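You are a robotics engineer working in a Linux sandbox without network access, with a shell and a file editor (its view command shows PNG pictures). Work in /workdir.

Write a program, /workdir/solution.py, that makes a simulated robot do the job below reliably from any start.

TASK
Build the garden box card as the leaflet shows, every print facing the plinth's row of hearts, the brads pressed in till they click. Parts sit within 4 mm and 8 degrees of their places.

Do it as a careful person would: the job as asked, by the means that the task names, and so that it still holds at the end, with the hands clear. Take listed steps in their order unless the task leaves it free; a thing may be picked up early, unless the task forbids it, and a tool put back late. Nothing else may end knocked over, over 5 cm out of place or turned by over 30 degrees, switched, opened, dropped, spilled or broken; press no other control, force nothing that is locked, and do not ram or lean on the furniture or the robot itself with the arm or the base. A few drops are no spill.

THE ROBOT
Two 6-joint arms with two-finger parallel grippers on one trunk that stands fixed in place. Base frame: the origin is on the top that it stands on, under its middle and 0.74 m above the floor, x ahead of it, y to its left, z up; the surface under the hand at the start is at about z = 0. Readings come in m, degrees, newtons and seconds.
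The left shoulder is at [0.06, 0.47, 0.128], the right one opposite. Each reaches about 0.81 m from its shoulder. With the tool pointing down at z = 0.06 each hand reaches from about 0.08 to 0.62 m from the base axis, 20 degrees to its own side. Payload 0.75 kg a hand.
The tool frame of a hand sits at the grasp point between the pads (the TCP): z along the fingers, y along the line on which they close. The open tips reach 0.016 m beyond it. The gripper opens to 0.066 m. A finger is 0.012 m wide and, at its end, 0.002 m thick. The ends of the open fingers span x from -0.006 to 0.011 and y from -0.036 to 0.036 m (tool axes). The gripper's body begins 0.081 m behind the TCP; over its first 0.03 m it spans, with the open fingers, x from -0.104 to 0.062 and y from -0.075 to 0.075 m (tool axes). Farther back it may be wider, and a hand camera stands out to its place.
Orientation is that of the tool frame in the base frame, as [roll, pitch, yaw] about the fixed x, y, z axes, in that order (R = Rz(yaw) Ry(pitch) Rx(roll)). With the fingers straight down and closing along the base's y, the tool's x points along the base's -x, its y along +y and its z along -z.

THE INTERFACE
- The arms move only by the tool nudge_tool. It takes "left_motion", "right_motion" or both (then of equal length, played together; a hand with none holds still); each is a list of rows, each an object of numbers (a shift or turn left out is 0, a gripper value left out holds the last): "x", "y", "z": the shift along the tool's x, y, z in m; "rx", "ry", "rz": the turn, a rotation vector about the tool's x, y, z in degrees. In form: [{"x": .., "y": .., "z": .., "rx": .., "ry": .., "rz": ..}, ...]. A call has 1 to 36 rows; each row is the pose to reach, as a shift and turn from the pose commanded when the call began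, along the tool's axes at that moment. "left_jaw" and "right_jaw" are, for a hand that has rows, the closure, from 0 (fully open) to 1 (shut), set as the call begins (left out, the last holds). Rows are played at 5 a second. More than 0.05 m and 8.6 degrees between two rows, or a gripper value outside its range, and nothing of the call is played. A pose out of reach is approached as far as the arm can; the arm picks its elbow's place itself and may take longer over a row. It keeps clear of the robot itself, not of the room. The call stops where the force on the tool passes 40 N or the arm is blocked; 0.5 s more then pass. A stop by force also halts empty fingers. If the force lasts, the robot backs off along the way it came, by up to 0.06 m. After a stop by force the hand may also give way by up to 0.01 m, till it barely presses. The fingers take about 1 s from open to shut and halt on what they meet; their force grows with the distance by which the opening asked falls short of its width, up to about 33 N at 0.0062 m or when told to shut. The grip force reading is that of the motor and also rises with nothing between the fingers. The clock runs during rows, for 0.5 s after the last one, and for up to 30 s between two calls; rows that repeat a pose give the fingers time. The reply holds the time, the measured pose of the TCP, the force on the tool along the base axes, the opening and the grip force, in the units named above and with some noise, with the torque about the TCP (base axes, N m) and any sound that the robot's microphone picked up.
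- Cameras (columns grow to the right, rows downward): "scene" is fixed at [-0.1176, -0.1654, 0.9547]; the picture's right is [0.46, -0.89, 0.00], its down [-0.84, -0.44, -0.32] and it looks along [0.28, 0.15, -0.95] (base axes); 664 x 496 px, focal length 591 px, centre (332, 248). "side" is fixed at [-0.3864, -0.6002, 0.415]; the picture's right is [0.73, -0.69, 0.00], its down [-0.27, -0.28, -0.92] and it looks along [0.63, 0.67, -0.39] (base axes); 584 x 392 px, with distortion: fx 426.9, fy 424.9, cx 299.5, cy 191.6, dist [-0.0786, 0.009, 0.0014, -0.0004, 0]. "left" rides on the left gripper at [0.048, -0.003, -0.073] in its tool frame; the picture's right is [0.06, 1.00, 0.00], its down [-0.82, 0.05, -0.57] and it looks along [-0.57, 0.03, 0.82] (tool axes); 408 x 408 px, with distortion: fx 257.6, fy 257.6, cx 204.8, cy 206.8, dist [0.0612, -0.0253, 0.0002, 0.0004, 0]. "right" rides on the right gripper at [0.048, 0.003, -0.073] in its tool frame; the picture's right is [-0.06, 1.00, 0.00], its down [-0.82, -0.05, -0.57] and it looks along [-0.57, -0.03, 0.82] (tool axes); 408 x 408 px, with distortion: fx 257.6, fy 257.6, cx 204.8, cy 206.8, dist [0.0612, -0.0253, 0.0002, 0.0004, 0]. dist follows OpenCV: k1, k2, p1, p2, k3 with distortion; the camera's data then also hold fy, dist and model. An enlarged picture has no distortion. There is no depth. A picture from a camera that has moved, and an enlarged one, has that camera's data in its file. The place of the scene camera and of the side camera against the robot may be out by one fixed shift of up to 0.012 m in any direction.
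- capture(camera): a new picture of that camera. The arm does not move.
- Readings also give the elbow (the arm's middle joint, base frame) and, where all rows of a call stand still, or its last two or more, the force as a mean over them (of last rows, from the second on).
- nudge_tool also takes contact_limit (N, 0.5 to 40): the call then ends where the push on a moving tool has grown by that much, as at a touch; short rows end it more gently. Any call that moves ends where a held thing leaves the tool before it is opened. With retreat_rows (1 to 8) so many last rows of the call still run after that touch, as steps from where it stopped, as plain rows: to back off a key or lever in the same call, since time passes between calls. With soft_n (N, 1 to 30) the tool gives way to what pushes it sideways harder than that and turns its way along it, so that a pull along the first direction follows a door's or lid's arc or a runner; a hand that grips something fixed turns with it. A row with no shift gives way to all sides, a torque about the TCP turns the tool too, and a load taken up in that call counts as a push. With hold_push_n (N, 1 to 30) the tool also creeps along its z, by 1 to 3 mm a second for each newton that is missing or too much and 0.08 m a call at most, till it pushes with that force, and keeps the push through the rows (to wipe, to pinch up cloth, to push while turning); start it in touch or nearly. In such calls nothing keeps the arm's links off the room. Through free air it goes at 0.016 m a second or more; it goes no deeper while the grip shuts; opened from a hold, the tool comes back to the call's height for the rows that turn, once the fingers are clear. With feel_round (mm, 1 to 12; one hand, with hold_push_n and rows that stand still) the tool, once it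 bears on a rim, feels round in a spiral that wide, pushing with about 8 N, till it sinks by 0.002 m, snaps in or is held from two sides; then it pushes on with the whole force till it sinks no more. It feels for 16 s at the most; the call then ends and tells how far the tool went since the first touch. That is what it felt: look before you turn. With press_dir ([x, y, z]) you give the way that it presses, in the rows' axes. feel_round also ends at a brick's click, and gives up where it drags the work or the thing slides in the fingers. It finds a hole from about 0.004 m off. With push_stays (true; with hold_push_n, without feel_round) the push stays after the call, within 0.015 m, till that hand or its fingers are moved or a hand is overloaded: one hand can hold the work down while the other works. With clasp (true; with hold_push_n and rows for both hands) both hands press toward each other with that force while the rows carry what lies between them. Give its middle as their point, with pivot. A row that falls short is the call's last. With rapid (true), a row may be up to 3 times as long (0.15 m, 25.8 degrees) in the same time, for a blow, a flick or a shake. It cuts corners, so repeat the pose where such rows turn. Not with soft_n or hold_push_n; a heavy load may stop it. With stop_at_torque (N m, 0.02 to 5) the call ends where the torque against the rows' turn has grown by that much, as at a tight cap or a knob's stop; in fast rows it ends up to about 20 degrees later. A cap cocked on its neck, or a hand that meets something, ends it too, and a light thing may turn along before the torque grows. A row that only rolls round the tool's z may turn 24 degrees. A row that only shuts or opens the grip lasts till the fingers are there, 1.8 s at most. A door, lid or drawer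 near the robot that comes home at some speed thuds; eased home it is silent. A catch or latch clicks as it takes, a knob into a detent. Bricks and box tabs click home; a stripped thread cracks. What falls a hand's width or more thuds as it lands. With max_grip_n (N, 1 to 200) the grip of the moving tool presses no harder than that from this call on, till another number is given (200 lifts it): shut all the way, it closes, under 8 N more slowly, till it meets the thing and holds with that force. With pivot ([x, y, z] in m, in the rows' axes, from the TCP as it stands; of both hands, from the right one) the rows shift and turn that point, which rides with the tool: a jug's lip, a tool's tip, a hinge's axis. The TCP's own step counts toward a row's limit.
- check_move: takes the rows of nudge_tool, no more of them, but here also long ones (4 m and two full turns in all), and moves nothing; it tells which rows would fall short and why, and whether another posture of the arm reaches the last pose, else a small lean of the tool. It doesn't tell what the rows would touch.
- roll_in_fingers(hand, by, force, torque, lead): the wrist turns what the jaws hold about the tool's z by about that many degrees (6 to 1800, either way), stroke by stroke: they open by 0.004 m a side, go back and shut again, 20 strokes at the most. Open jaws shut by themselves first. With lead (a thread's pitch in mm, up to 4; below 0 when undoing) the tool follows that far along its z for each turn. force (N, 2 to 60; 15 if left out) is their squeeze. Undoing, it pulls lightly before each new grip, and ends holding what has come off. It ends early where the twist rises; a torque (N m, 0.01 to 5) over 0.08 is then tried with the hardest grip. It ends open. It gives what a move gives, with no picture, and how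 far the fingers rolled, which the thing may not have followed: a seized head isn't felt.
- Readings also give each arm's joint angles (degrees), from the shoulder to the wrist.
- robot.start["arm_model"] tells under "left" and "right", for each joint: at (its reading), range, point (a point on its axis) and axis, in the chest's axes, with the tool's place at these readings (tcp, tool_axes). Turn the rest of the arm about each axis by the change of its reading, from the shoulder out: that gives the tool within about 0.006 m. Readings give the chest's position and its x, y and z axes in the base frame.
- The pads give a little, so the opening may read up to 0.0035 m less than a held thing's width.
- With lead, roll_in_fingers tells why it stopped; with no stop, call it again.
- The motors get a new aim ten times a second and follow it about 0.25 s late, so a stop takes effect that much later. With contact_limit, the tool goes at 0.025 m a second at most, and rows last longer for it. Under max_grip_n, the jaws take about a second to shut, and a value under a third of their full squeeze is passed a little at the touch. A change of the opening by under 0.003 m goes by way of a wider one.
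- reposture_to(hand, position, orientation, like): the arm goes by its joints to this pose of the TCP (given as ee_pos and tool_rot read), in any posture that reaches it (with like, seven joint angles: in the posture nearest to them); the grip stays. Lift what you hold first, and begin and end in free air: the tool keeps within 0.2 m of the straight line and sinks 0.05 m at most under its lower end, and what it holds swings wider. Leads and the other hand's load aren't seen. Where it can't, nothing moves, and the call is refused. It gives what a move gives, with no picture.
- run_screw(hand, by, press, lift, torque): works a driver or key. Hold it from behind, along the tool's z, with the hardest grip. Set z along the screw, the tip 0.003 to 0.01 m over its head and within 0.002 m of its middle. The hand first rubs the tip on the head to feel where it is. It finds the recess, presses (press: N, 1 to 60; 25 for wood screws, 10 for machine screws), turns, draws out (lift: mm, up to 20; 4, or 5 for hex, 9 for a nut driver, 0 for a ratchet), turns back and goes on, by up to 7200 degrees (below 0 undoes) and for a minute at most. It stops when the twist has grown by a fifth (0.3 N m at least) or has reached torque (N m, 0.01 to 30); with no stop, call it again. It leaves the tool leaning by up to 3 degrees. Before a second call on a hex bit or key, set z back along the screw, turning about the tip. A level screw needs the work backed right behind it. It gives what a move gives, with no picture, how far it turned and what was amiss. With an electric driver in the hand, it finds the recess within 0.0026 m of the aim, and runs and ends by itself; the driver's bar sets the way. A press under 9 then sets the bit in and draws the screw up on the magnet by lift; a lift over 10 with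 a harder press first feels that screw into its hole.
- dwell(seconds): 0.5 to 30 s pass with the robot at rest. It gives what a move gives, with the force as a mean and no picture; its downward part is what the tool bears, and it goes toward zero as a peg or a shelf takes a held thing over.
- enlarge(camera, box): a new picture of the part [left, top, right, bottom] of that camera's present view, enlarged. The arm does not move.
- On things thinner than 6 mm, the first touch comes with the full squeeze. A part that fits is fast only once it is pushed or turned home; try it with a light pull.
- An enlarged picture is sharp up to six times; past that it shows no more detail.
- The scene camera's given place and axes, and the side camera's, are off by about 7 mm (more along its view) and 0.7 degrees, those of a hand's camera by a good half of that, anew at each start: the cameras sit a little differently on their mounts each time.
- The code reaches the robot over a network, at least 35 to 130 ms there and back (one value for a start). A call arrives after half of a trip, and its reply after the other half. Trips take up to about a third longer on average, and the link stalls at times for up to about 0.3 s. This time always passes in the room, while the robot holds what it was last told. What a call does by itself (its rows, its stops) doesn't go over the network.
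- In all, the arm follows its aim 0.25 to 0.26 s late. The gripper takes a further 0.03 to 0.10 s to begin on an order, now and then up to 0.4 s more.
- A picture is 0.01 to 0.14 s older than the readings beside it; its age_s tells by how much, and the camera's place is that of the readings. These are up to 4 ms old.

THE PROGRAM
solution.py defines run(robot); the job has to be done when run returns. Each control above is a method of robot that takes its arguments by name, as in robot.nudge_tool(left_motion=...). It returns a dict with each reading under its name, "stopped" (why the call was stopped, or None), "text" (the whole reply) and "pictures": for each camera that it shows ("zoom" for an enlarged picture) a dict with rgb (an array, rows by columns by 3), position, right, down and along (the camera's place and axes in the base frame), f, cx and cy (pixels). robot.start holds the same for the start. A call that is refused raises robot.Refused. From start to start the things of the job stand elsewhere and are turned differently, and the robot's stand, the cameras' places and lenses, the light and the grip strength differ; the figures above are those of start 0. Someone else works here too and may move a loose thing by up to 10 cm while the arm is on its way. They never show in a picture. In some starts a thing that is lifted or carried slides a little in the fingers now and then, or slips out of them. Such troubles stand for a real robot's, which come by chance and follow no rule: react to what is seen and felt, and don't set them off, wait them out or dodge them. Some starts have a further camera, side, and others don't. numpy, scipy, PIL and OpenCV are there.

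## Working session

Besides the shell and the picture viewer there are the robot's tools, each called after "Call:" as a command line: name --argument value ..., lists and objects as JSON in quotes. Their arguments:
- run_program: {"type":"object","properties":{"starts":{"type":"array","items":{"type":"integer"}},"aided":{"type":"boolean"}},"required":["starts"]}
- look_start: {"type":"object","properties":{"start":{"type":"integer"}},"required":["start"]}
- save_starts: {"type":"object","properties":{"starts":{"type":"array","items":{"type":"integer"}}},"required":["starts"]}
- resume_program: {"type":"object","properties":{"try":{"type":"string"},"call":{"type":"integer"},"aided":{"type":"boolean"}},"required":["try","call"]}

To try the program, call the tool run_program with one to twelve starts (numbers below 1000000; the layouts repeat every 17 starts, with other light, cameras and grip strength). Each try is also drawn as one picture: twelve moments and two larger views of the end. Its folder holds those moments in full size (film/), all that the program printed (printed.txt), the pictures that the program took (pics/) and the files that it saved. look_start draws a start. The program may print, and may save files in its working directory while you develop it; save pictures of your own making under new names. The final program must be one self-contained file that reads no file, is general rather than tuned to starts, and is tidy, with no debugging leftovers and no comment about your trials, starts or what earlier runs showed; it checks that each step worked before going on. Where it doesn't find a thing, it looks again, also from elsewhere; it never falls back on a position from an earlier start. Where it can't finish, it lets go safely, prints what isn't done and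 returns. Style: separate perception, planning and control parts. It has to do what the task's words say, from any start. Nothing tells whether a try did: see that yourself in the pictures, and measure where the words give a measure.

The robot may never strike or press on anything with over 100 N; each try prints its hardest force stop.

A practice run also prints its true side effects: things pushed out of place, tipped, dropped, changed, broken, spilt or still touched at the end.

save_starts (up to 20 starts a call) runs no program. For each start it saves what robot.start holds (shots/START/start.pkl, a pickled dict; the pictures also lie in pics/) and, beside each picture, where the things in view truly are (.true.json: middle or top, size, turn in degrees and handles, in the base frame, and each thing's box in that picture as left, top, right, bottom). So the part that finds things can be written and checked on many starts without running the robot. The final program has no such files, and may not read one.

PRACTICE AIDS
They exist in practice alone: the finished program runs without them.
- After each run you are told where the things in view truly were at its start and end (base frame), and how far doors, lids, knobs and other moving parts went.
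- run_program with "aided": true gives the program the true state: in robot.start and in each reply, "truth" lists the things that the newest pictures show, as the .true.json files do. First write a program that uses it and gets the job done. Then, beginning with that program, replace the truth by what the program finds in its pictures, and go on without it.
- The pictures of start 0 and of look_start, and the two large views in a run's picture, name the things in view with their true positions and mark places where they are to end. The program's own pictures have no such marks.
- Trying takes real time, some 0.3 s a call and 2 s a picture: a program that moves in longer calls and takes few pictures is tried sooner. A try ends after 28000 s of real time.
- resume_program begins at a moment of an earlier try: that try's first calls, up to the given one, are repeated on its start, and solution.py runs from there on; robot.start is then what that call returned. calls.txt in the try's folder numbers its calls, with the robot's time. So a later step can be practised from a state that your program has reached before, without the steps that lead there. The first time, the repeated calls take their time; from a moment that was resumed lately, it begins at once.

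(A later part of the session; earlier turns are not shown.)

View /tmp/a.png

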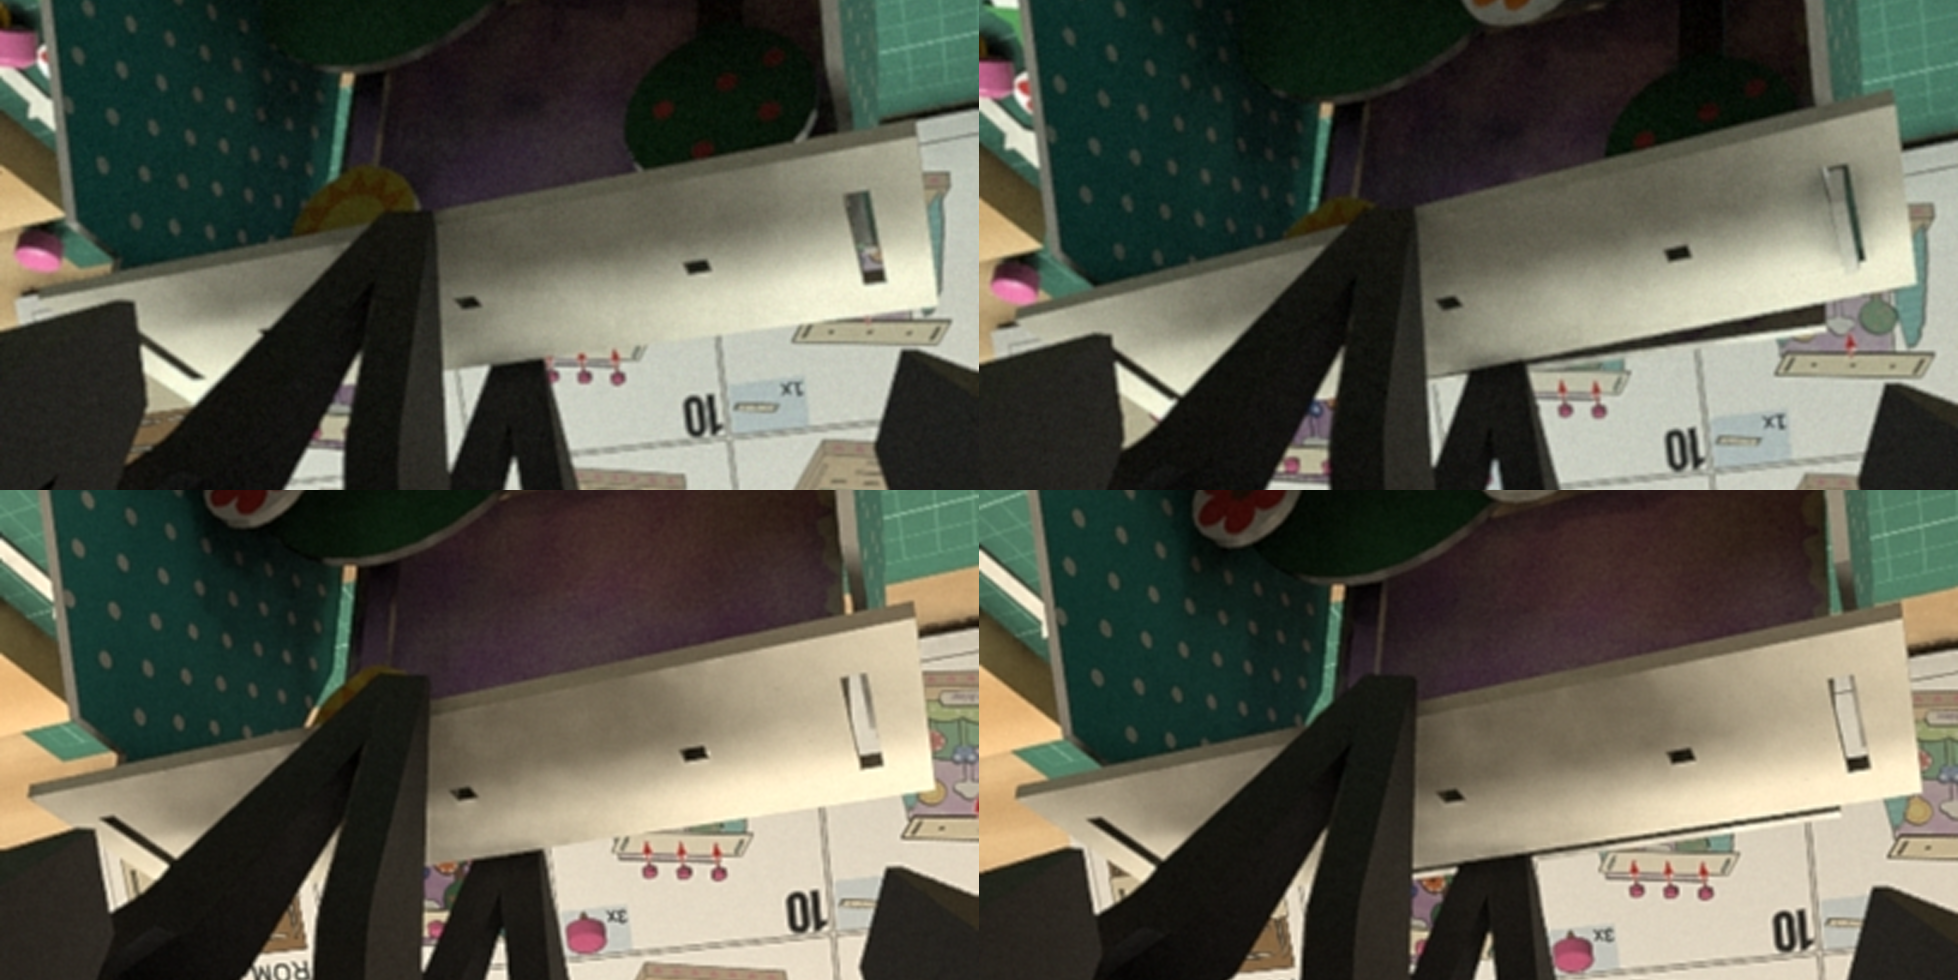

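```bash
cd /workdir && wc -l src/* dev.py && cat src/a_geometry.py src/b_models.py
```

```text
   109 src/a_geometry.py
   283 src/b_models.py
   315 src/c_perception.py
    82 src/d2_brads.py
   226 src/d_world.py
    62 src/e_kin.py
    95 src/f2_grips.py
   154 src/f3_brads.py
   230 src/f_plan.py
   207 src/g_control.py
   614 src/h_job.py
   136 dev.py
  2513 total
"""Builds the garden box card with two arms.

One hand carries a part while the other one watches it with its camera. Every picture is matched
against edge models of the things, which keeps one joint estimate of their poses and of the arms'
errors. The file has five parts: geometry, models, perception, planning and control, and the job.
Lengths are in metres and angles in radians, unless a name or a comment says otherwise.
"""
import itertools
from contextlib import suppress

import cv2
import numpy as np
from scipy.ndimage import gaussian_filter1d
from scipy.sparse.csgraph import dijkstra
from scipy.spatial.transform import Rotation

# ======================================================================================
# Geometry
# ======================================================================================

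MM = 1e-3
DEG = np.pi / 180
UP = np.array([0.0, 0.0, 1.0])
inv = np.linalg.inv
norm = np.linalg.norm


class Trouble(Exception):
    """A step cannot be done."""


class Unreachable(Trouble):
    """No allowed posture of the arm gives a pose."""


def unit(vectors):
    return vectors / np.maximum(norm(vectors, axis=-1, keepdims=True), 1e-12)


def rotation(vector):
    return cv2.Rodrigues(np.asarray(vector, float))[0]


def rotation_vector(matrix):
    return Rotation.from_matrix(matrix).as_rotvec()


def rigid(turn=np.eye(3), place=(0, 0, 0)):
    pose = np.eye(4)
    pose[:3, :3], pose[:3, 3] = turn, place
    return pose


def shift(x=0.0, y=0.0, z=0.0):
    return rigid(place=(x, y, z))


def turn(x=0.0, y=0.0, z=0.0):
    return rigid(rotation((x, y, z)))


def flat(x, y, z, yaw):
    return rigid(rotation((0, 0, yaw)), (x, y, z))


def twist_pose(twist):
    return rigid(rotation(twist[3:]), twist[:3])


def pose_twist(pose):
    return np.r_[pose[:3, 3], rotation_vector(pose[:3, :3])]


def adjoint(pose):
    """The matrix that turns a twist in a pose's own axes into one about the origin."""
    axes = pose[:3, :3]
    return np.block([[axes, np.cross(pose[:3, 3], axes.T).T], [np.zeros((3, 3)), axes]])


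def apply(pose, points):
    return np.asarray(points, float) @ pose[:3, :3].T + pose[:3, 3]


def raised(pose, height):
    return shift(z=height) @ pose


def at_height(pose, height):
    return raised(pose, height - pose[2, 3])


def heading(pose):
    return np.arctan2(pose[1, 0], pose[0, 0])


def wrap(angle):
    return (angle + np.pi) % (2 * np.pi) - np.pi


def angle_about(axis, a, b):
    return np.arctan2(axis @ np.cross(a, b), a @ b - (a @ axis) * (b @ axis))


def between(a, b, part):
    """The pose that lies the given part of the way from a to b."""
    swing = rotation(rotation_vector(a[:3, :3].T @ b[:3, :3]) * part)
    return rigid(a[:3, :3] @ swing, a[:3, 3] + (b[:3, 3] - a[:3, 3]) * part)


# ======================================================================================
# Models of the things (sizes in millimetres)
# ======================================================================================

BOARD_TOP = 18 * MM      # height of the plinth and of both racks
TAB_DEPTH = 14 * MM
MAX_GAP = 66 * MM        # of the fingers
TIP = 17.4 * MM          # how far the shut fingertips reach beyond the grasp point


def rectangle(x, y, width, height):
    return np.array([(-1, -1), (1, -1), (1, 1), (-1, 1)]) * (width / 2, height / 2) + (x, y)


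def oval(x, y, a, b=None, start=0, end=360):
    angles = np.linspace(start, end, max(9, int(a * abs(end - start) / 120))) * DEG
    return np.c_[x + a * np.cos(angles), y + (b or a) * np.sin(angles)]


def mirrored(right_half):
    half = np.array(right_half, float)
    return np.r_[half, half[::-1] * (-1, 1)]


def along_outline(outline, spacing):
    """Evenly spread points on a closed counter-clockwise outline, with their outward normals."""
    corners = np.r_[outline, outline[:1]]
    sides = np.diff(corners, axis=0)
    lengths = norm(sides, axis=1)
    ends = np.r_[0, np.cumsum(lengths)]
    count = max(4, int(round(ends[-1] / spacing)))
    spots = (np.arange(count) + 0.5) * ends[-1] / count
    side = np.searchsorted(ends, spots) - 1
    tangents = unit(sides[side])
    return corners[side] + tangents * (spots - ends[side])[:, None], tangents[:, ::-1] * (1, -1)


class Shape:
    """The edges that a thing shows, and the flat outline in its x-y plane that hides other things.

    An edge point has the directions along and across the edge, the normals of the two faces that
    meet there, and a kind: the picture gets darker across a DARK edge, a SMOOTH one shows only where
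    it is the thing's contour, and a PRINTED one only where its face is well turned to the camera.
    """

    PLAIN, DARK, SMOOTH, PRINTED = range(4)

    def __init__(self, outline=None, below=0.0, above=0.0):
        self.outline = None if outline is None else np.array(outline, float) * MM
        self.heights = np.array([-below, above]) * MM
        self.rows = np.zeros((0, 16))

    def add(self, points, along, across, face, side, kind=PLAIN):
        points = np.multiply(points, MM)
        columns = [np.broadcast_to(v, points.shape) for v in (points, along, across, face, side)]
        self.rows = np.r_[self.rows, np.c_[np.hstack(columns), np.full(len(points), kind)]]
        return self

    def add_rim(self, outline, z, facing=1, spacing=3.0, hole=False, face_slope=0.0, side_slope=0.0, kind=PLAIN):
        points, normals = along_outline(outline, spacing)
        across = np.c_[normals, np.zeros(len(points))] * (-1 if hole else 1)
        return self.add(np.c_[points, np.full(len(points), z)], np.cross(UP, across), across,
                        UP * facing + face_slope * across, across + side_slope * UP * facing, self.DARK if hole else kind)

    def add_line(self, start, end, normal, spacing=3.0, kind=PLAIN):
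        """A straight edge that is seen from the side of `normal`; across is to its left from there."""
        step = np.subtract(end, start)
        count = max(2, int(norm(step) / spacing))
        points = start + step * (np.arange(count)[:, None] + 0.5) / count
        return self.add(points, unit(step), unit(np.cross(normal, step)), normal, normal, kind)

    def top(self, x):
        points = along_outline(self.outline, 0.5 * MM)[0]
        return points[abs(points[:, 0] - x) < 1 * MM, 1].max()

    def bounds(self):
        return np.r_[self.outline.min(0), self.heights[0]], np.r_[self.outline.max(0), self.heights[1]]

    def corners(self):
        return np.array(list(itertools.product(*np.transpose(self.bounds()))))


class Card(Shape):
    """A card, 2 mm thick. Its origin is the middle of the line above its tab; z leaves the print."""

    def __init__(self, tab, body, plain_tab=True):
        half = tab / 2
        foot = [(-half, 0), (-half, -11), (2 - half, -14), (half - 2, -14), (half, -11), (half, 0)]
        outline = np.r_[foot, body]
        super().__init__(outline, 1, 1)
        self.tab = tab
        spacing = 2.0 if tab < 20 else 3.5
        for facing in (1, -1):
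            self.add_rim(outline, facing, facing, spacing)
        if plain_tab:
            self.add_line((-half, 0, 1), (half, 0, 1), UP, spacing)


def stalk(stem, head):
    """A cut-out: flared foot, stem and head. The head's right half is given from the stem up."""
    return Card(12, mirrored(np.r_[[(10, 0), (stem, 5.3)], head]))


def round_head(stem, height, radius):
    return stalk(stem, oval(0, height, radius, start=-np.degrees(np.arccos(stem / radius)), end=88))


def wall_card():
    card = Card(92, mirrored([(58, 0), (58, 40), (28, 108), (14, 108), (14, 112.5), (11, 116)]))
    for row, column, facing in itertools.product(range(0, 16, 3), range(-3, 4), (1, -1)):
        x, y = column * 12, 8 + row * 6
        if (row + column) % 2 == 0 and abs(x) < 54 - max(0, y - 40) * 0.44:
            card.add_rim(oval(x, y, 1.7, start=-22.5, end=337.5), facing, facing, 2.7, kind=Shape.PRINTED)
    return card


CARDS = {
    "sky": Card(100, mirrored([(66, 0), (66, 104)]), plain_tab=False),
    "tree": round_head(5, 66, 21),
    "cloud": stalk(3.5, np.r_[[(3.5, 66.3)], oval(10, 74.5, 8, start=-90, end=80), oval(0, 78, 11, start=28, end=88)]),
    "sun": round_head(3.5, 80, 17),
    "hill": Card(88, np.r_[[(66, 0)], oval(31, 0, 46, 50, 40.5, 139.5), oval(-30, 0, 44, 40, 54, 145), [(-66, 0)]]),
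    "pink flower": round_head(3.5, 42.5, 13.5),
    "orange flower": round_head(3.5, 48.5, 13.5),
    "butterfly": stalk(3.5, np.r_[oval(5.5, 50.5, 5.5, start=-110, end=30), oval(7.5, 59.5, 7.5, start=-50, end=165)]),
    "red flower": round_head(3.5, 38.5, 13.5),
    "meadow": Card(76, mirrored(np.r_[[(66, 0)], oval(44, -16, 42, start=58.5, end=119),
                                      oval(0, -7, 36, start=49.5, end=88)])),
    "banner": Card(64, mirrored([(52, 0), (56, 9), (52, 18)]), plain_tab=False),
    "right wall": wall_card(),
    "left wall": wall_card(),
}


def seat(x, y, yaw=0, height=0):
    """The pose of an upright card on a board."""
    return flat(x * MM, y * MM, height * MM, yaw * DEG) @ turn(x=90 * DEG)


# The leaflet's steps in their order. The hearts are on the plinth's -y side.
PLINTH_SEATS = {
    "sky": seat(0, 55),
    "tree": seat(-44, 33), "cloud": seat(0, 33), "sun": seat(44, 33),
    "hill": seat(0, 11),
    "pink flower": seat(-51, -11), "orange flower": seat(-17, -11),
    "butterfly": seat(17, -11), "red flower": seat(51, -11),
    "meadow": seat(0, -33),
    "banner": seat(0, -55),
    "left wall": seat(-74, 0, -90), "right wall": seat(74, 0, 90),
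}
RACK_SEATS = {
    "left": {"banner": seat(0, -105, 0, 2), "meadow": seat(0, -63, 0, 2), "hill": seat(0, -21, 0, 2),
             "sky": seat(0, 21, 0, 2), "left wall": seat(0, 63, 0, 2), "right wall": seat(0, 105, 0, 2)},
    "right": {"red flower": seat(-78, 50, 0, 2), "butterfly": seat(-26, 50, 0, 2),
              "pink flower": seat(26, 50, 0, 2), "orange flower": seat(78, 50, 0, 2),
              "sun": seat(-70, 104, 0, 2), "tree": seat(0, 104, 0, 2), "cloud": seat(70, 104, 0, 2)},
}
ROOF_ON_RACK = shift(0, -36 * MM, 13 * MM)
ROOF_ON_WALLS = shift(z=111 * MM)
WALLS = ("left wall", "right wall")
ROOF_SLOTS = np.array([(-74, 0, 0), (74, 0, 0)]) * MM
BRAD_HOLES = (-45 * MM, 0.0, 45 * MM)


def slot_outline(name, pose, margin):
    """The outline of a card's slot on its board, the given margin wider than the tab all round."""
    box = rectangle(0, 0, CARDS[name].tab + 2 * margin, 2 + 2 * margin)
    return box @ rotation((0, 0, heading(pose)))[:2, :2].T + pose[:2, 3] / MM


def board(width, depth, thickness=18, spacing=5):
    outline = rectangle(0, 0, width, depth)
    return Shape(outline, thickness).add_rim(outline, 0, spacing=spacing)


def plinth_shape(taken=()):
    shape = board(164, 136)
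    for name, pose in PLINTH_SEATS.items():
        if name not in taken:
            shape.add_rim(slot_outline(name, pose, 1.3), 0, hole=True, side_slope=0.7)
            shape.add_rim(slot_outline(name, pose, 0.3), -1.5, hole=True, face_slope=1.5, spacing=4)
    return shape


def rack_shape(side, taken):
    shape = board(160, 256) if side == "left" else board(216, 264)
    for name, pose in RACK_SEATS[side].items():
        if name not in taken:
            shape.add_rim(slot_outline(name, pose, 0.5), 0, hole=True)
    if side == "right":
        for x in (-60, 0, 60):
            shape.add_rim(rectangle(x, -105, 5, 5), 0, hole=True, spacing=2.5)
    return shape


def roof_shape():
    shape = board(168, 52, 3, 4)
    for x in (-74, 74):
        shape.add_rim(rectangle(x, 0, 4, 29.4), 0, hole=True, spacing=2.5)
    for x in BRAD_HOLES:
        shape.add_rim(rectangle(x / MM, 0, 4.4, 4.4), 0, hole=True, spacing=2.2)
    return shape


# Radius and height of a brad's rings, from the pin's tip to the top of the head.
BRAD_RINGS = np.array([(0, -8), (0.8, -8), (1.7, -4.5), (1.7, 0), (9, 0), (9, 7.5), (5.8, 10), (0, 10)])
PIN = 8 * MM


def brad_shape(count=60):
    """A brad; its origin is the middle of the head's underside, and the pin points along -z."""
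    shape = Shape(oval(0, 0, 9), 8, 10)
    angles = np.arange(count) * 2 * np.pi / count
    outward, before, after = (np.c_[np.cos(angles + a), np.sin(angles + a), 0 * angles]
                              for a in np.array([0, -1, 1]) * np.pi / count)
    bands = np.diff(BRAD_RINGS, axis=0)
    for k, ((radius, z), (widening, rise)) in enumerate(zip(BRAD_RINGS, bands)):
        if radius > 2:
            below = bands[k - 1, 1] * outward - bands[k - 1, 0] * UP
            shape.add(radius * outward + z * UP, np.cross(UP, outward), outward, unit(below),
                      unit(rise * outward - widening * UP), Shape.SMOOTH)
        for part in np.linspace(0, 1, int(rise / 0.55) + 1, endpoint=False)[1:6 if z < 0 else None]:
            shape.add((radius + part * widening) * outward + (z + part * rise) * UP, unit(widening * outward + rise * UP),
                      outward, unit(rise * before - widening * UP), unit(rise * after - widening * UP), Shape.SMOOTH)
    return shape


def brad_at_rest(x, y, level, tilt, azimuth):
    """A brad on a level top, its head tipped by `tilt` toward `azimuth` and centred over x, y."""
    axes = turn(z=azimuth) @ turn(y=tilt)
    depth = (BRAD_RINGS[:, 0] * abs(np.sin(tilt)) - BRAD_RINGS[:, 1] * np.cos(tilt)).max() * MM
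    return shift(*(np.array([x, y]) - 4.5 * MM * axes[:2, 2]), level + depth) @ axes


# A brad rests balanced on its pin, leaning on pin and rim, on the side of its head, or pin up.
UPRIGHT, LEANING, LYING, UPTURNED = np.radians([0, 44, 90, 180])


def leaflet_shape():
    return board(420, 298, 4, 5)


def finger_section(gap, back):
    """A finger `back` mm behind its tip: its two limits in the tool's x, and its inner and outer y."""
    half, widening = gap / MM / 2, np.minimum(back, 62)
    flare = 0.0022 * widening ** 2
    return (8.1 + 0.18 * widening + flare, -1.8 - 0.28 * widening - flare,
            half + 0.073 * back, half + np.minimum(1.2 + 0.425 * back + 0.002 * back ** 2, 27))


def finger_corners(gap, sign, back):
    near, far, inner, outer = finger_section(gap, back)
    return np.array([(x, sign * y, TIP / MM - back)
                     for x, y in ((near, outer), (near, inner), (far, inner), (far, outer))])


def fingertips_shape(gap):
    """The outlines of the open fingertips as the hand's own camera sees them."""
    shape = Shape()
    for sign in (1, -1):
        half, z = gap / MM / 2, TIP / MM
        corners = [(12.65, sign * (half + 10.5), z - 22), (8.1, sign * (half + 1.16), z), None,
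                   (8.1, sign * half, z), (-1.83, sign * half, z), (-8.63, sign * (half + 1.6), z - 22)]
        for a, b in zip(corners, corners[1:]):
            if a and b:
                shape.add_line(*((a, b) if sign > 0 else (b, a)), unit(np.array([0.5, 0, -1])), 1.5, Shape.DARK)
    return shape


def block(xs, ys, zs):
    return np.array(list(itertools.product(xs, ys, zs)), float)


def hand_hulls(gap):
    """Convex pieces of a hand in its tool frame: two fingers, rail, camera, bracket and wrist."""
    fingers = [np.vstack([finger_corners(gap, sign, back) for back in (0, 50, 62, 86)]) for sign in (1, -1)]
    bracket = np.array([(x, y, z) for x, z in ((-30, -108), (-30, -130), (-75, -133), (-110, -112), (-100, -84))
                        for y in (-24, 24)], float)
    pieces = fingers + [block((-30, 24), (-77, 77), (-67, -92)), block((22, 64), (-10, 10), (-68, -90)), bracket,
                        block((-36, 24), (-32, 32), (-92, -200))]
    return [piece * MM for piece in pieces]
```

```bash
cd /workdir && cat src/e_kin.py src/f_plan.py
```

```text
# ======================================================================================
# Planning
# ======================================================================================

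WORK_PLACE = flat(0.185, 0.06, BOARD_TOP, -90 * DEG)      # where both arms reach every slot of the plinth
WORK_RADIUS = 0.135                                       # nearer to it, the built card bars the way to a brad


class Kinematics:
    """One arm: base turn, shoulder, elbow and a wrist of three joints."""

    MOVING = [0, 1, 3, 4, 5, 6]      # of the seven joints in the readings

    def __init__(self, start, side):
        model = start["arm_model"][side]
        chest = np.array(start["chest position"]) * UP
        self.home = np.radians(model["at"])[self.MOVING]
        self.limits = np.radians(model["range"])[self.MOVING]
        self.points = np.array(model["point"])[self.MOVING] + chest
        self.axes = unit(np.array(model["axis"])[self.MOVING])
        self.tool = rigid(Rotation.from_matrix(np.transpose(model["tool_axes"])).as_matrix(), model["tcp"] + chest)

    def forward(self, angles):
        """The tool's pose, and the direction of each joint's axis with a point on it."""
        pose, axes, points = np.eye(4), np.empty((6, 3)), np.empty((6, 3))
        for k, (axis, point, angle) in enumerate(zip(self.axes, self.points, angles - self.home)):
            axes[k], points[k] = pose[:3, :3] @ axis, pose[:3, :3] @ point + pose[:3, 3]
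            swing = rotation(axis * angle)
            pose = pose @ rigid(swing, point - swing @ point)
        return pose @ self.tool, axes, points

    def refine(self, goal, angles, trust=1e-3):
        """One least-squares step toward the goal; `trust` weighs staying at the given angles."""
        pose, axes, points = self.forward(angles)
        slopes = np.c_[8 * np.cross(axes, pose[:3, 3] - points), axes].T
        error = np.r_[8 * (goal[:3, 3] - pose[:3, 3]), rotation_vector(goal[:3, :3] @ pose[:3, :3].T)]
        return angles + np.linalg.solve(slopes.T @ slopes + trust ** 2 * np.eye(6), slopes.T @ error)

    def inverse(self, goal, near):
        """Joint angles for a tool pose, elbow up and with the wrist flipped as in `near`."""
        axes, (shoulder, elbow, wrist) = self.axes, self.points[[1, 2, 4]]
        motion = goal @ inv(self.tool)
        target, upper, fore = apply(motion, wrist) - shoulder, elbow - shoulder, wrist - elbow
        cosine = (target @ target - upper @ upper - fore @ fore) / (2 * norm(upper) * norm(fore))
        if abs(cosine) > 0.97:
            raise Unreachable("out of reach")
        change = np.zeros(6)
        change[0] = angle_about(axes[0], wrist - shoulder, target)
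        change[2] = np.arccos(cosine) - angle_about(axes[2], upper, fore)
        swing = rotation(axes[0] * change[0])
        change[1] = angle_about(axes[1], upper + rotation(axes[2] * change[2]) @ fore, swing.T @ target)
        rest = (swing @ rotation(axes[1] * (change[1] + change[2]))).T @ motion[:3, :3]
        pointing, options = rest @ axes[5], []
        for flip in (1, -1):
            change[4] = flip * np.arccos(np.clip(axes[3] @ pointing, -1, 1)) - angle_about(axes[4], axes[3], axes[5])
            pitch = rotation(axes[4] * change[4])
            change[3] = angle_about(axes[3], pitch @ axes[5], pointing)
            change[5] = angle_about(axes[5], axes[4], (rotation(axes[3] * change[3]) @ pitch).T @ rest @ axes[4])
            options.append(wrap(self.home + change))
        return self.refine(goal, min(options, key=lambda angles: abs(angles[3] - near[3])))


def hull_points(corners, spacing=12 * MM):
    """Points along all short connections of a convex piece's corners."""
    points = [corners]
    for a, b in itertools.combinations(corners, 2):
        if np.isclose(a, b, atol=11 * MM).sum() >= 2 or abs(a[2] - b[2]) > 40 * MM > 2 * norm((a - b)[:2]) - 25 * MM:
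            points.append(np.linspace(a, b, int(norm(b - a) / spacing) + 2)[1:-1])
    return np.vstack(points)


def tool_axes(yaw, tilt=0.0):
    """A tool that points down with its camera side toward `yaw`, and leans that way by `tilt`."""
    return turn(z=yaw) @ turn(x=np.pi) @ turn(y=-tilt)


def at_tips(pose):
    """The tool pose that puts the middle of the fingertips at the given pose."""
    return pose @ shift(x=-3 * MM, z=-TIP)


class Obstacles:
    """Boxes that one arm has to keep away from, and the points of that arm that are tested."""

    def __init__(self, world, hand, gap=None, ignore=(), other_angles=None, alone=False):
        self.hand = hand
        other = next(h for h in world.hands.values() if h is not hand)
        own_load = world.load(hand.tool)
        other_pose = raised(other.pose(other_angles), 10 if alone else 0)
        boxes = [(np.eye(4), (-1, -1, -1), (1, 1, 0)),                          # table
                 (shift(z=0.08) @ turn(y=-16 * DEG), (-0.2, -0.024, 0), (0.022, 0.024, 0.6)),     # leaning post
                 (np.eye(4), (-0.4, -0.1, 0.48), (-0.02, 0.1, 0.8)),            # the head on it
                 (np.eye(4), (-0.036, -0.036, 0), (0.036, 0.036, 0.1))]
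        for yaw in (0, 30 * DEG, 60 * DEG):                                     # its foot and the arms' feet
            boxes.append((turn(z=yaw), (-0.05, -0.014, 0), (0.05, 0.014, 0.04)))
            boxes.append((turn(z=yaw), (-0.014, -0.05, 0), (0.014, 0.05, 0.04)))
        for h in (hand, other):
            x, y, _ = h.kinematics.points[1]
            for yaw in (0, 45 * DEG):
                boxes.append((flat(x, y, 0, yaw), (-0.1, -0.04, 0), (0.1, 0.04, 0.02)))
                boxes.append((flat(x, y, 0, yaw), (-0.04, -0.1, 0), (0.04, 0.1, 0.02)))
            boxes.append((shift(x, y), (-0.06, -0.06, 0), (0.06, 0.06, 0.16)))
            boxes.append((shift(0.37, 0.57 * h.sign), (-0.125, -0.125, 0), (0.125, 0.125, 0.06)))    # a tray
        boxes += [(shift(*spot), np.full(3, -11 * MM), np.full(3, 11 * MM)) for spot in world.spots]
        for thing in world.belief.frames:
            shape = getattr(thing, "shape", None)
            if shape is not None and shape.outline is not None and thing not in own_load and thing not in ignore:
                boxes.append((other_pose @ thing.value if thing.parent is other.tool else thing.pose(), *shape.bounds()))
        boxes += [(other_pose, piece.min(0), piece.max(0)) for piece in hand_hulls(other.gap)]
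        into = np.array([inv(pose) for pose, _, _ in boxes])
        low, high = (np.array([box[k] for box in boxes], float) for k in (1, 2))
        self.turns, self.shifts = into[:, :3, :3].transpose(0, 2, 1), (into[:, :3, 3] - (low + high) / 2)[:, None]
        self.halves = ((high - low) / 2)[:, None]
        self.other_links = self.links(other, other.angles if other_angles is None else other_angles)[1] + 10 * alone
        self.points = np.vstack([hull_points(piece) for piece in hand_hulls(hand.gap if gap is None else gap)]
                                + [apply(thing.value, thing.shape.rows[::4, :3]) for thing in own_load])

    @staticmethod
    def links(hand, angles):
        pose, _, joints = hand.kinematics.forward(angles + hand.joints.value)
        return pose, np.linspace(joints[2], joints[4], 7)

    def distances(self, points):
        outside = abs(points @ self.turns + self.shifts) - self.halves
        return (norm(np.maximum(outside, 0), axis=2) + np.minimum(outside.max(2), 0)).min(0)

    def clearance(self, angles, tips=0.0):
        """The least free distance round the arm; the fingertips may come lower by `tips`."""
        pose, links = self.links(self.hand, angles)
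        points = apply(pose, self.points) + tips * (self.points[:, 2:] > -10 * MM) * UP
        gaps = self.distances(np.r_[points, links])
        to_other = norm(np.r_[points[::4], links][:, None] - self.other_links, axis=2).min(1)
        return min(gaps[:len(points)].min(), gaps[len(points):].min() - 0.04,
                   to_other[:-len(links)].min() - 0.045, to_other[-len(links):].min() - 0.09)


class Planner:
    """Postures, straight paths and free routes of one arm."""

    def __init__(self, world, hand):
        self.world, self.hand = world, hand
        self.random = np.random.default_rng(0)
        self.way_in = []         # postures along the last route, which may also lead back out

    def allowed(self, angles):
        """Within the joint limits, clear of the wrist's dead point, and with the elbow over the bench."""
        limits = self.hand.kinematics.limits
        elbow = self.hand.kinematics.forward(angles)[2][2]
        return (angles > limits[:, 0] + 4 * DEG).all() and (angles < limits[:, 1] - 4 * DEG).all() \
            and angles[2] < 152 * DEG and angles[4] > 12 * DEG and abs(elbow[1]) < 0.61

    def solve(self, pose, near=None):
        hand = self.hand
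        near = np.zeros(6) if near is None else near
        angles = hand.kinematics.inverse(pose @ inv(hand.tool.value), near) - hand.joints.value
        if not self.allowed(angles):
            raise Unreachable("no allowed posture")
        return angles

    def strain(self, angles):
        """How awkward a posture is: nearly stretched, tightly folded, or close to a wrist limit."""
        degrees = np.degrees(angles)
        return (max(0, 65 - degrees[2]) / 12) ** 2 + (max(0, degrees[2] - 135) / 8) ** 2 \
            + (max(0, 30 - degrees[4]) / 10) ** 2 + (max(0, degrees[4] - 105) / 10) ** 2 \
            + (max(0, abs(degrees[3]) - 70) / 30) ** 2 + (max(0, abs(degrees[5]) - 130) / 25) ** 2

    def line(self, poses, step, start=None):
        """Postures along straight lines through the poses, at most `step` apart."""
        path = [self.hand.angles if start is None else start]
        here = self.hand.pose(path[0])
        for goal in poses:
            move = pose_twist(inv(here) @ goal)
            count = int(max(norm(move[:3]) / step, norm(move[3:]) / min(6 * DEG, 15 * step))) + 1
            for k in range(count):
                path.append(self.solve(between(here, goal, (k + 1) / count), path[-1]))
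                if abs(path[-1] - path[-2]).max() > 45 * DEG:
                    raise Unreachable("the wrist would have to swing round")
            here = goal
        return path[1:]

    def spaced(self, a, b):
        ends = [self.hand.pose(angles) for angles in (a, b)]
        count = int(max(norm(ends[0][:3, 3] - ends[1][:3, 3]) / 0.028, abs(b - a).max() / (6 * DEG))) + 1
        return list(np.linspace(a, b, count + 1)[1:])

    def ways_out(self, angles):
        """Postures a little above and behind the given one."""
        pose, found = self.hand.pose(angles), []
        steps = [(0, 0, z) for z in (0.04, 0.09, 0.14, 0.19)] + [(0, y, 0.04) for y in (-0.06, 0.06)] + [(0.04, 0, 0.16)]
        for option in [shift(*step) @ pose for step in steps] + [pose @ shift(z=z) for z in (-0.05, -0.1)]:
            try:
                found.append(self.solve(option, angles))
            except Unreachable:
                pass
        return found

    def clear_above(self, pose, gap, least):
        """The lowest pose straight above the given one from which the hand can travel freely."""
        obstacles, found = Obstacles(self.world, self.hand, gap, alone=True), raised(pose, least)
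        for height in np.arange(least, 0.13, 0.01):
            try:
                clearance = obstacles.clearance(self.solve(raised(pose, height)))
            except Unreachable:
                break
            found = raised(pose, height)
            if clearance > 12 * MM:
                break
        return found

    def route(self, goal, gap, margin=14 * MM):
        """Postures that lead from the present one to the goal without touching anything."""
        start = self.hand.angles
        obstacles = Obstacles(self.world, self.hand, gap)
        ends = [(angles, min(margin, obstacles.clearance(angles) - 1.5 * MM)) for angles in (start, goal)]
        if ends[1][1] < -1 * MM:
            raise Unreachable("something is in the way at the goal")

        def free(angles):
            needed = min([margin] + [least + 0.05 * norm(angles - end) for end, least in ends])
            return obstacles.clearance(angles) >= needed and (self.allowed(angles) or norm(angles - start) < 0.5)

        nodes, known = [start, goal], {}
        for round_ in range(8):
            path = self.shortest(nodes, known, lambda a, b: all(free(q) for q in self.halved(a, b)))
            if path:
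                self.way_in = [angles for a, b in zip(path, path[1:]) for angles in self.spaced(a, b)]
                return self.way_in
            if round_ == 0:
                fresh = self.ways_out(start) + self.ways_out(goal)
            elif round_ == 1:
                fresh = self.way_in[::-1][:24:2]
            else:
                fresh = [start + (goal - start) * self.random.random() + np.radians((0, -8, -8, 0, -8, 0))
                         + self.random.normal(size=6) * np.radians((12, 12, 14, 15, 22, 25)) for _ in range(25)]
            nodes += [angles for angles in fresh if free(angles)]
        raise Unreachable("no free route")

    def halved(self, a, b):
        """Postures between two others, the middle ones first."""
        count = 2 * len(self.spaced(a, b))
        return [a + (b - a) * k / count for k in sorted(range(1, count), key=lambda k: -(k & -k))]

    @staticmethod
    def shortest(nodes, known, connected):
        """The shortest way from the first node to the second; connections are tested only when needed."""
        weighed = np.array(nodes) * (1.5, 1.5, 1.2, 0.5, 0.7, 0.4)
        while True:
            lengths = norm(weighed[:, None] - weighed, axis=2) + 0.05
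            for pair, is_open in known.items():
                if not is_open:
                    lengths[pair] = lengths[pair[::-1]] = 0
            previous = dijkstra(lengths, indices=0, return_predecessors=True)[1]
            if previous[1] < 0:
                return None
            order = [1]
            while order[0] != 0:
                order.insert(0, previous[order[0]])
            for pair in zip(order, order[1:]):
                if pair not in known:
                    known[pair] = connected(nodes[pair[0]], nodes[pair[1]])
                if not known[pair]:
                    break
            else:
                return [nodes[k] for k in order]

    def viewing_pose(self, target, azimuth, elevation, distance, roll=0.0, off_axis=18 * DEG):
        """The tool pose that shows the target beyond the fingertips, from the given direction."""
        aim = tool_axes(azimuth, 90 * DEG - elevation) @ turn(z=roll)
        axes = aim @ turn(y=off_axis)
        return rigid(axes[:3, :3], target - distance * aim[:3, 2] - axes[:3, :3] @ self.hand.camera.value[:3, 3])

    def views(self, target, azimuth, elevation, distance, other_postures=()):
        """Postures that show the target and leave room for the other arm, the best ones first."""
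        scenes = [Obstacles(self.world, self.hand, MAX_GAP, other_angles=angles) for angles in (None, *other_postures)]
        used = set()
        for swings, steps_back in (((0, -15, 15, -30, 30), (0, -35, 45)), ((0, -25, 25, -50, 50, -75, 75), (0, 45, 90))):
            options = []
            for turned, lifted, farther, roll in itertools.product(swings, (0, 10, -8, 22), steps_back,
                                                                   (0, 45, -45, 90, -90)):
                try:
                    angles = self.solve(self.viewing_pose(target, azimuth + turned * DEG, elevation + lifted * DEG,
                                                          distance + farther * MM, roll * DEG))
                except Unreachable:
                    continue
                cost = (turned / 15) ** 2 + (lifted / 10) ** 2 + (farther / 40) ** 2 + abs(roll) / 60
                options.append((cost + 0.5 * self.strain(angles), (turned, lifted), angles))
            for _, direction, angles in sorted(options, key=lambda option: option[0]):
                if direction not in used and all(obstacles.clearance(angles) > 20 * MM for obstacles in scenes):
                    used.add(direction)
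                    yield angles
```

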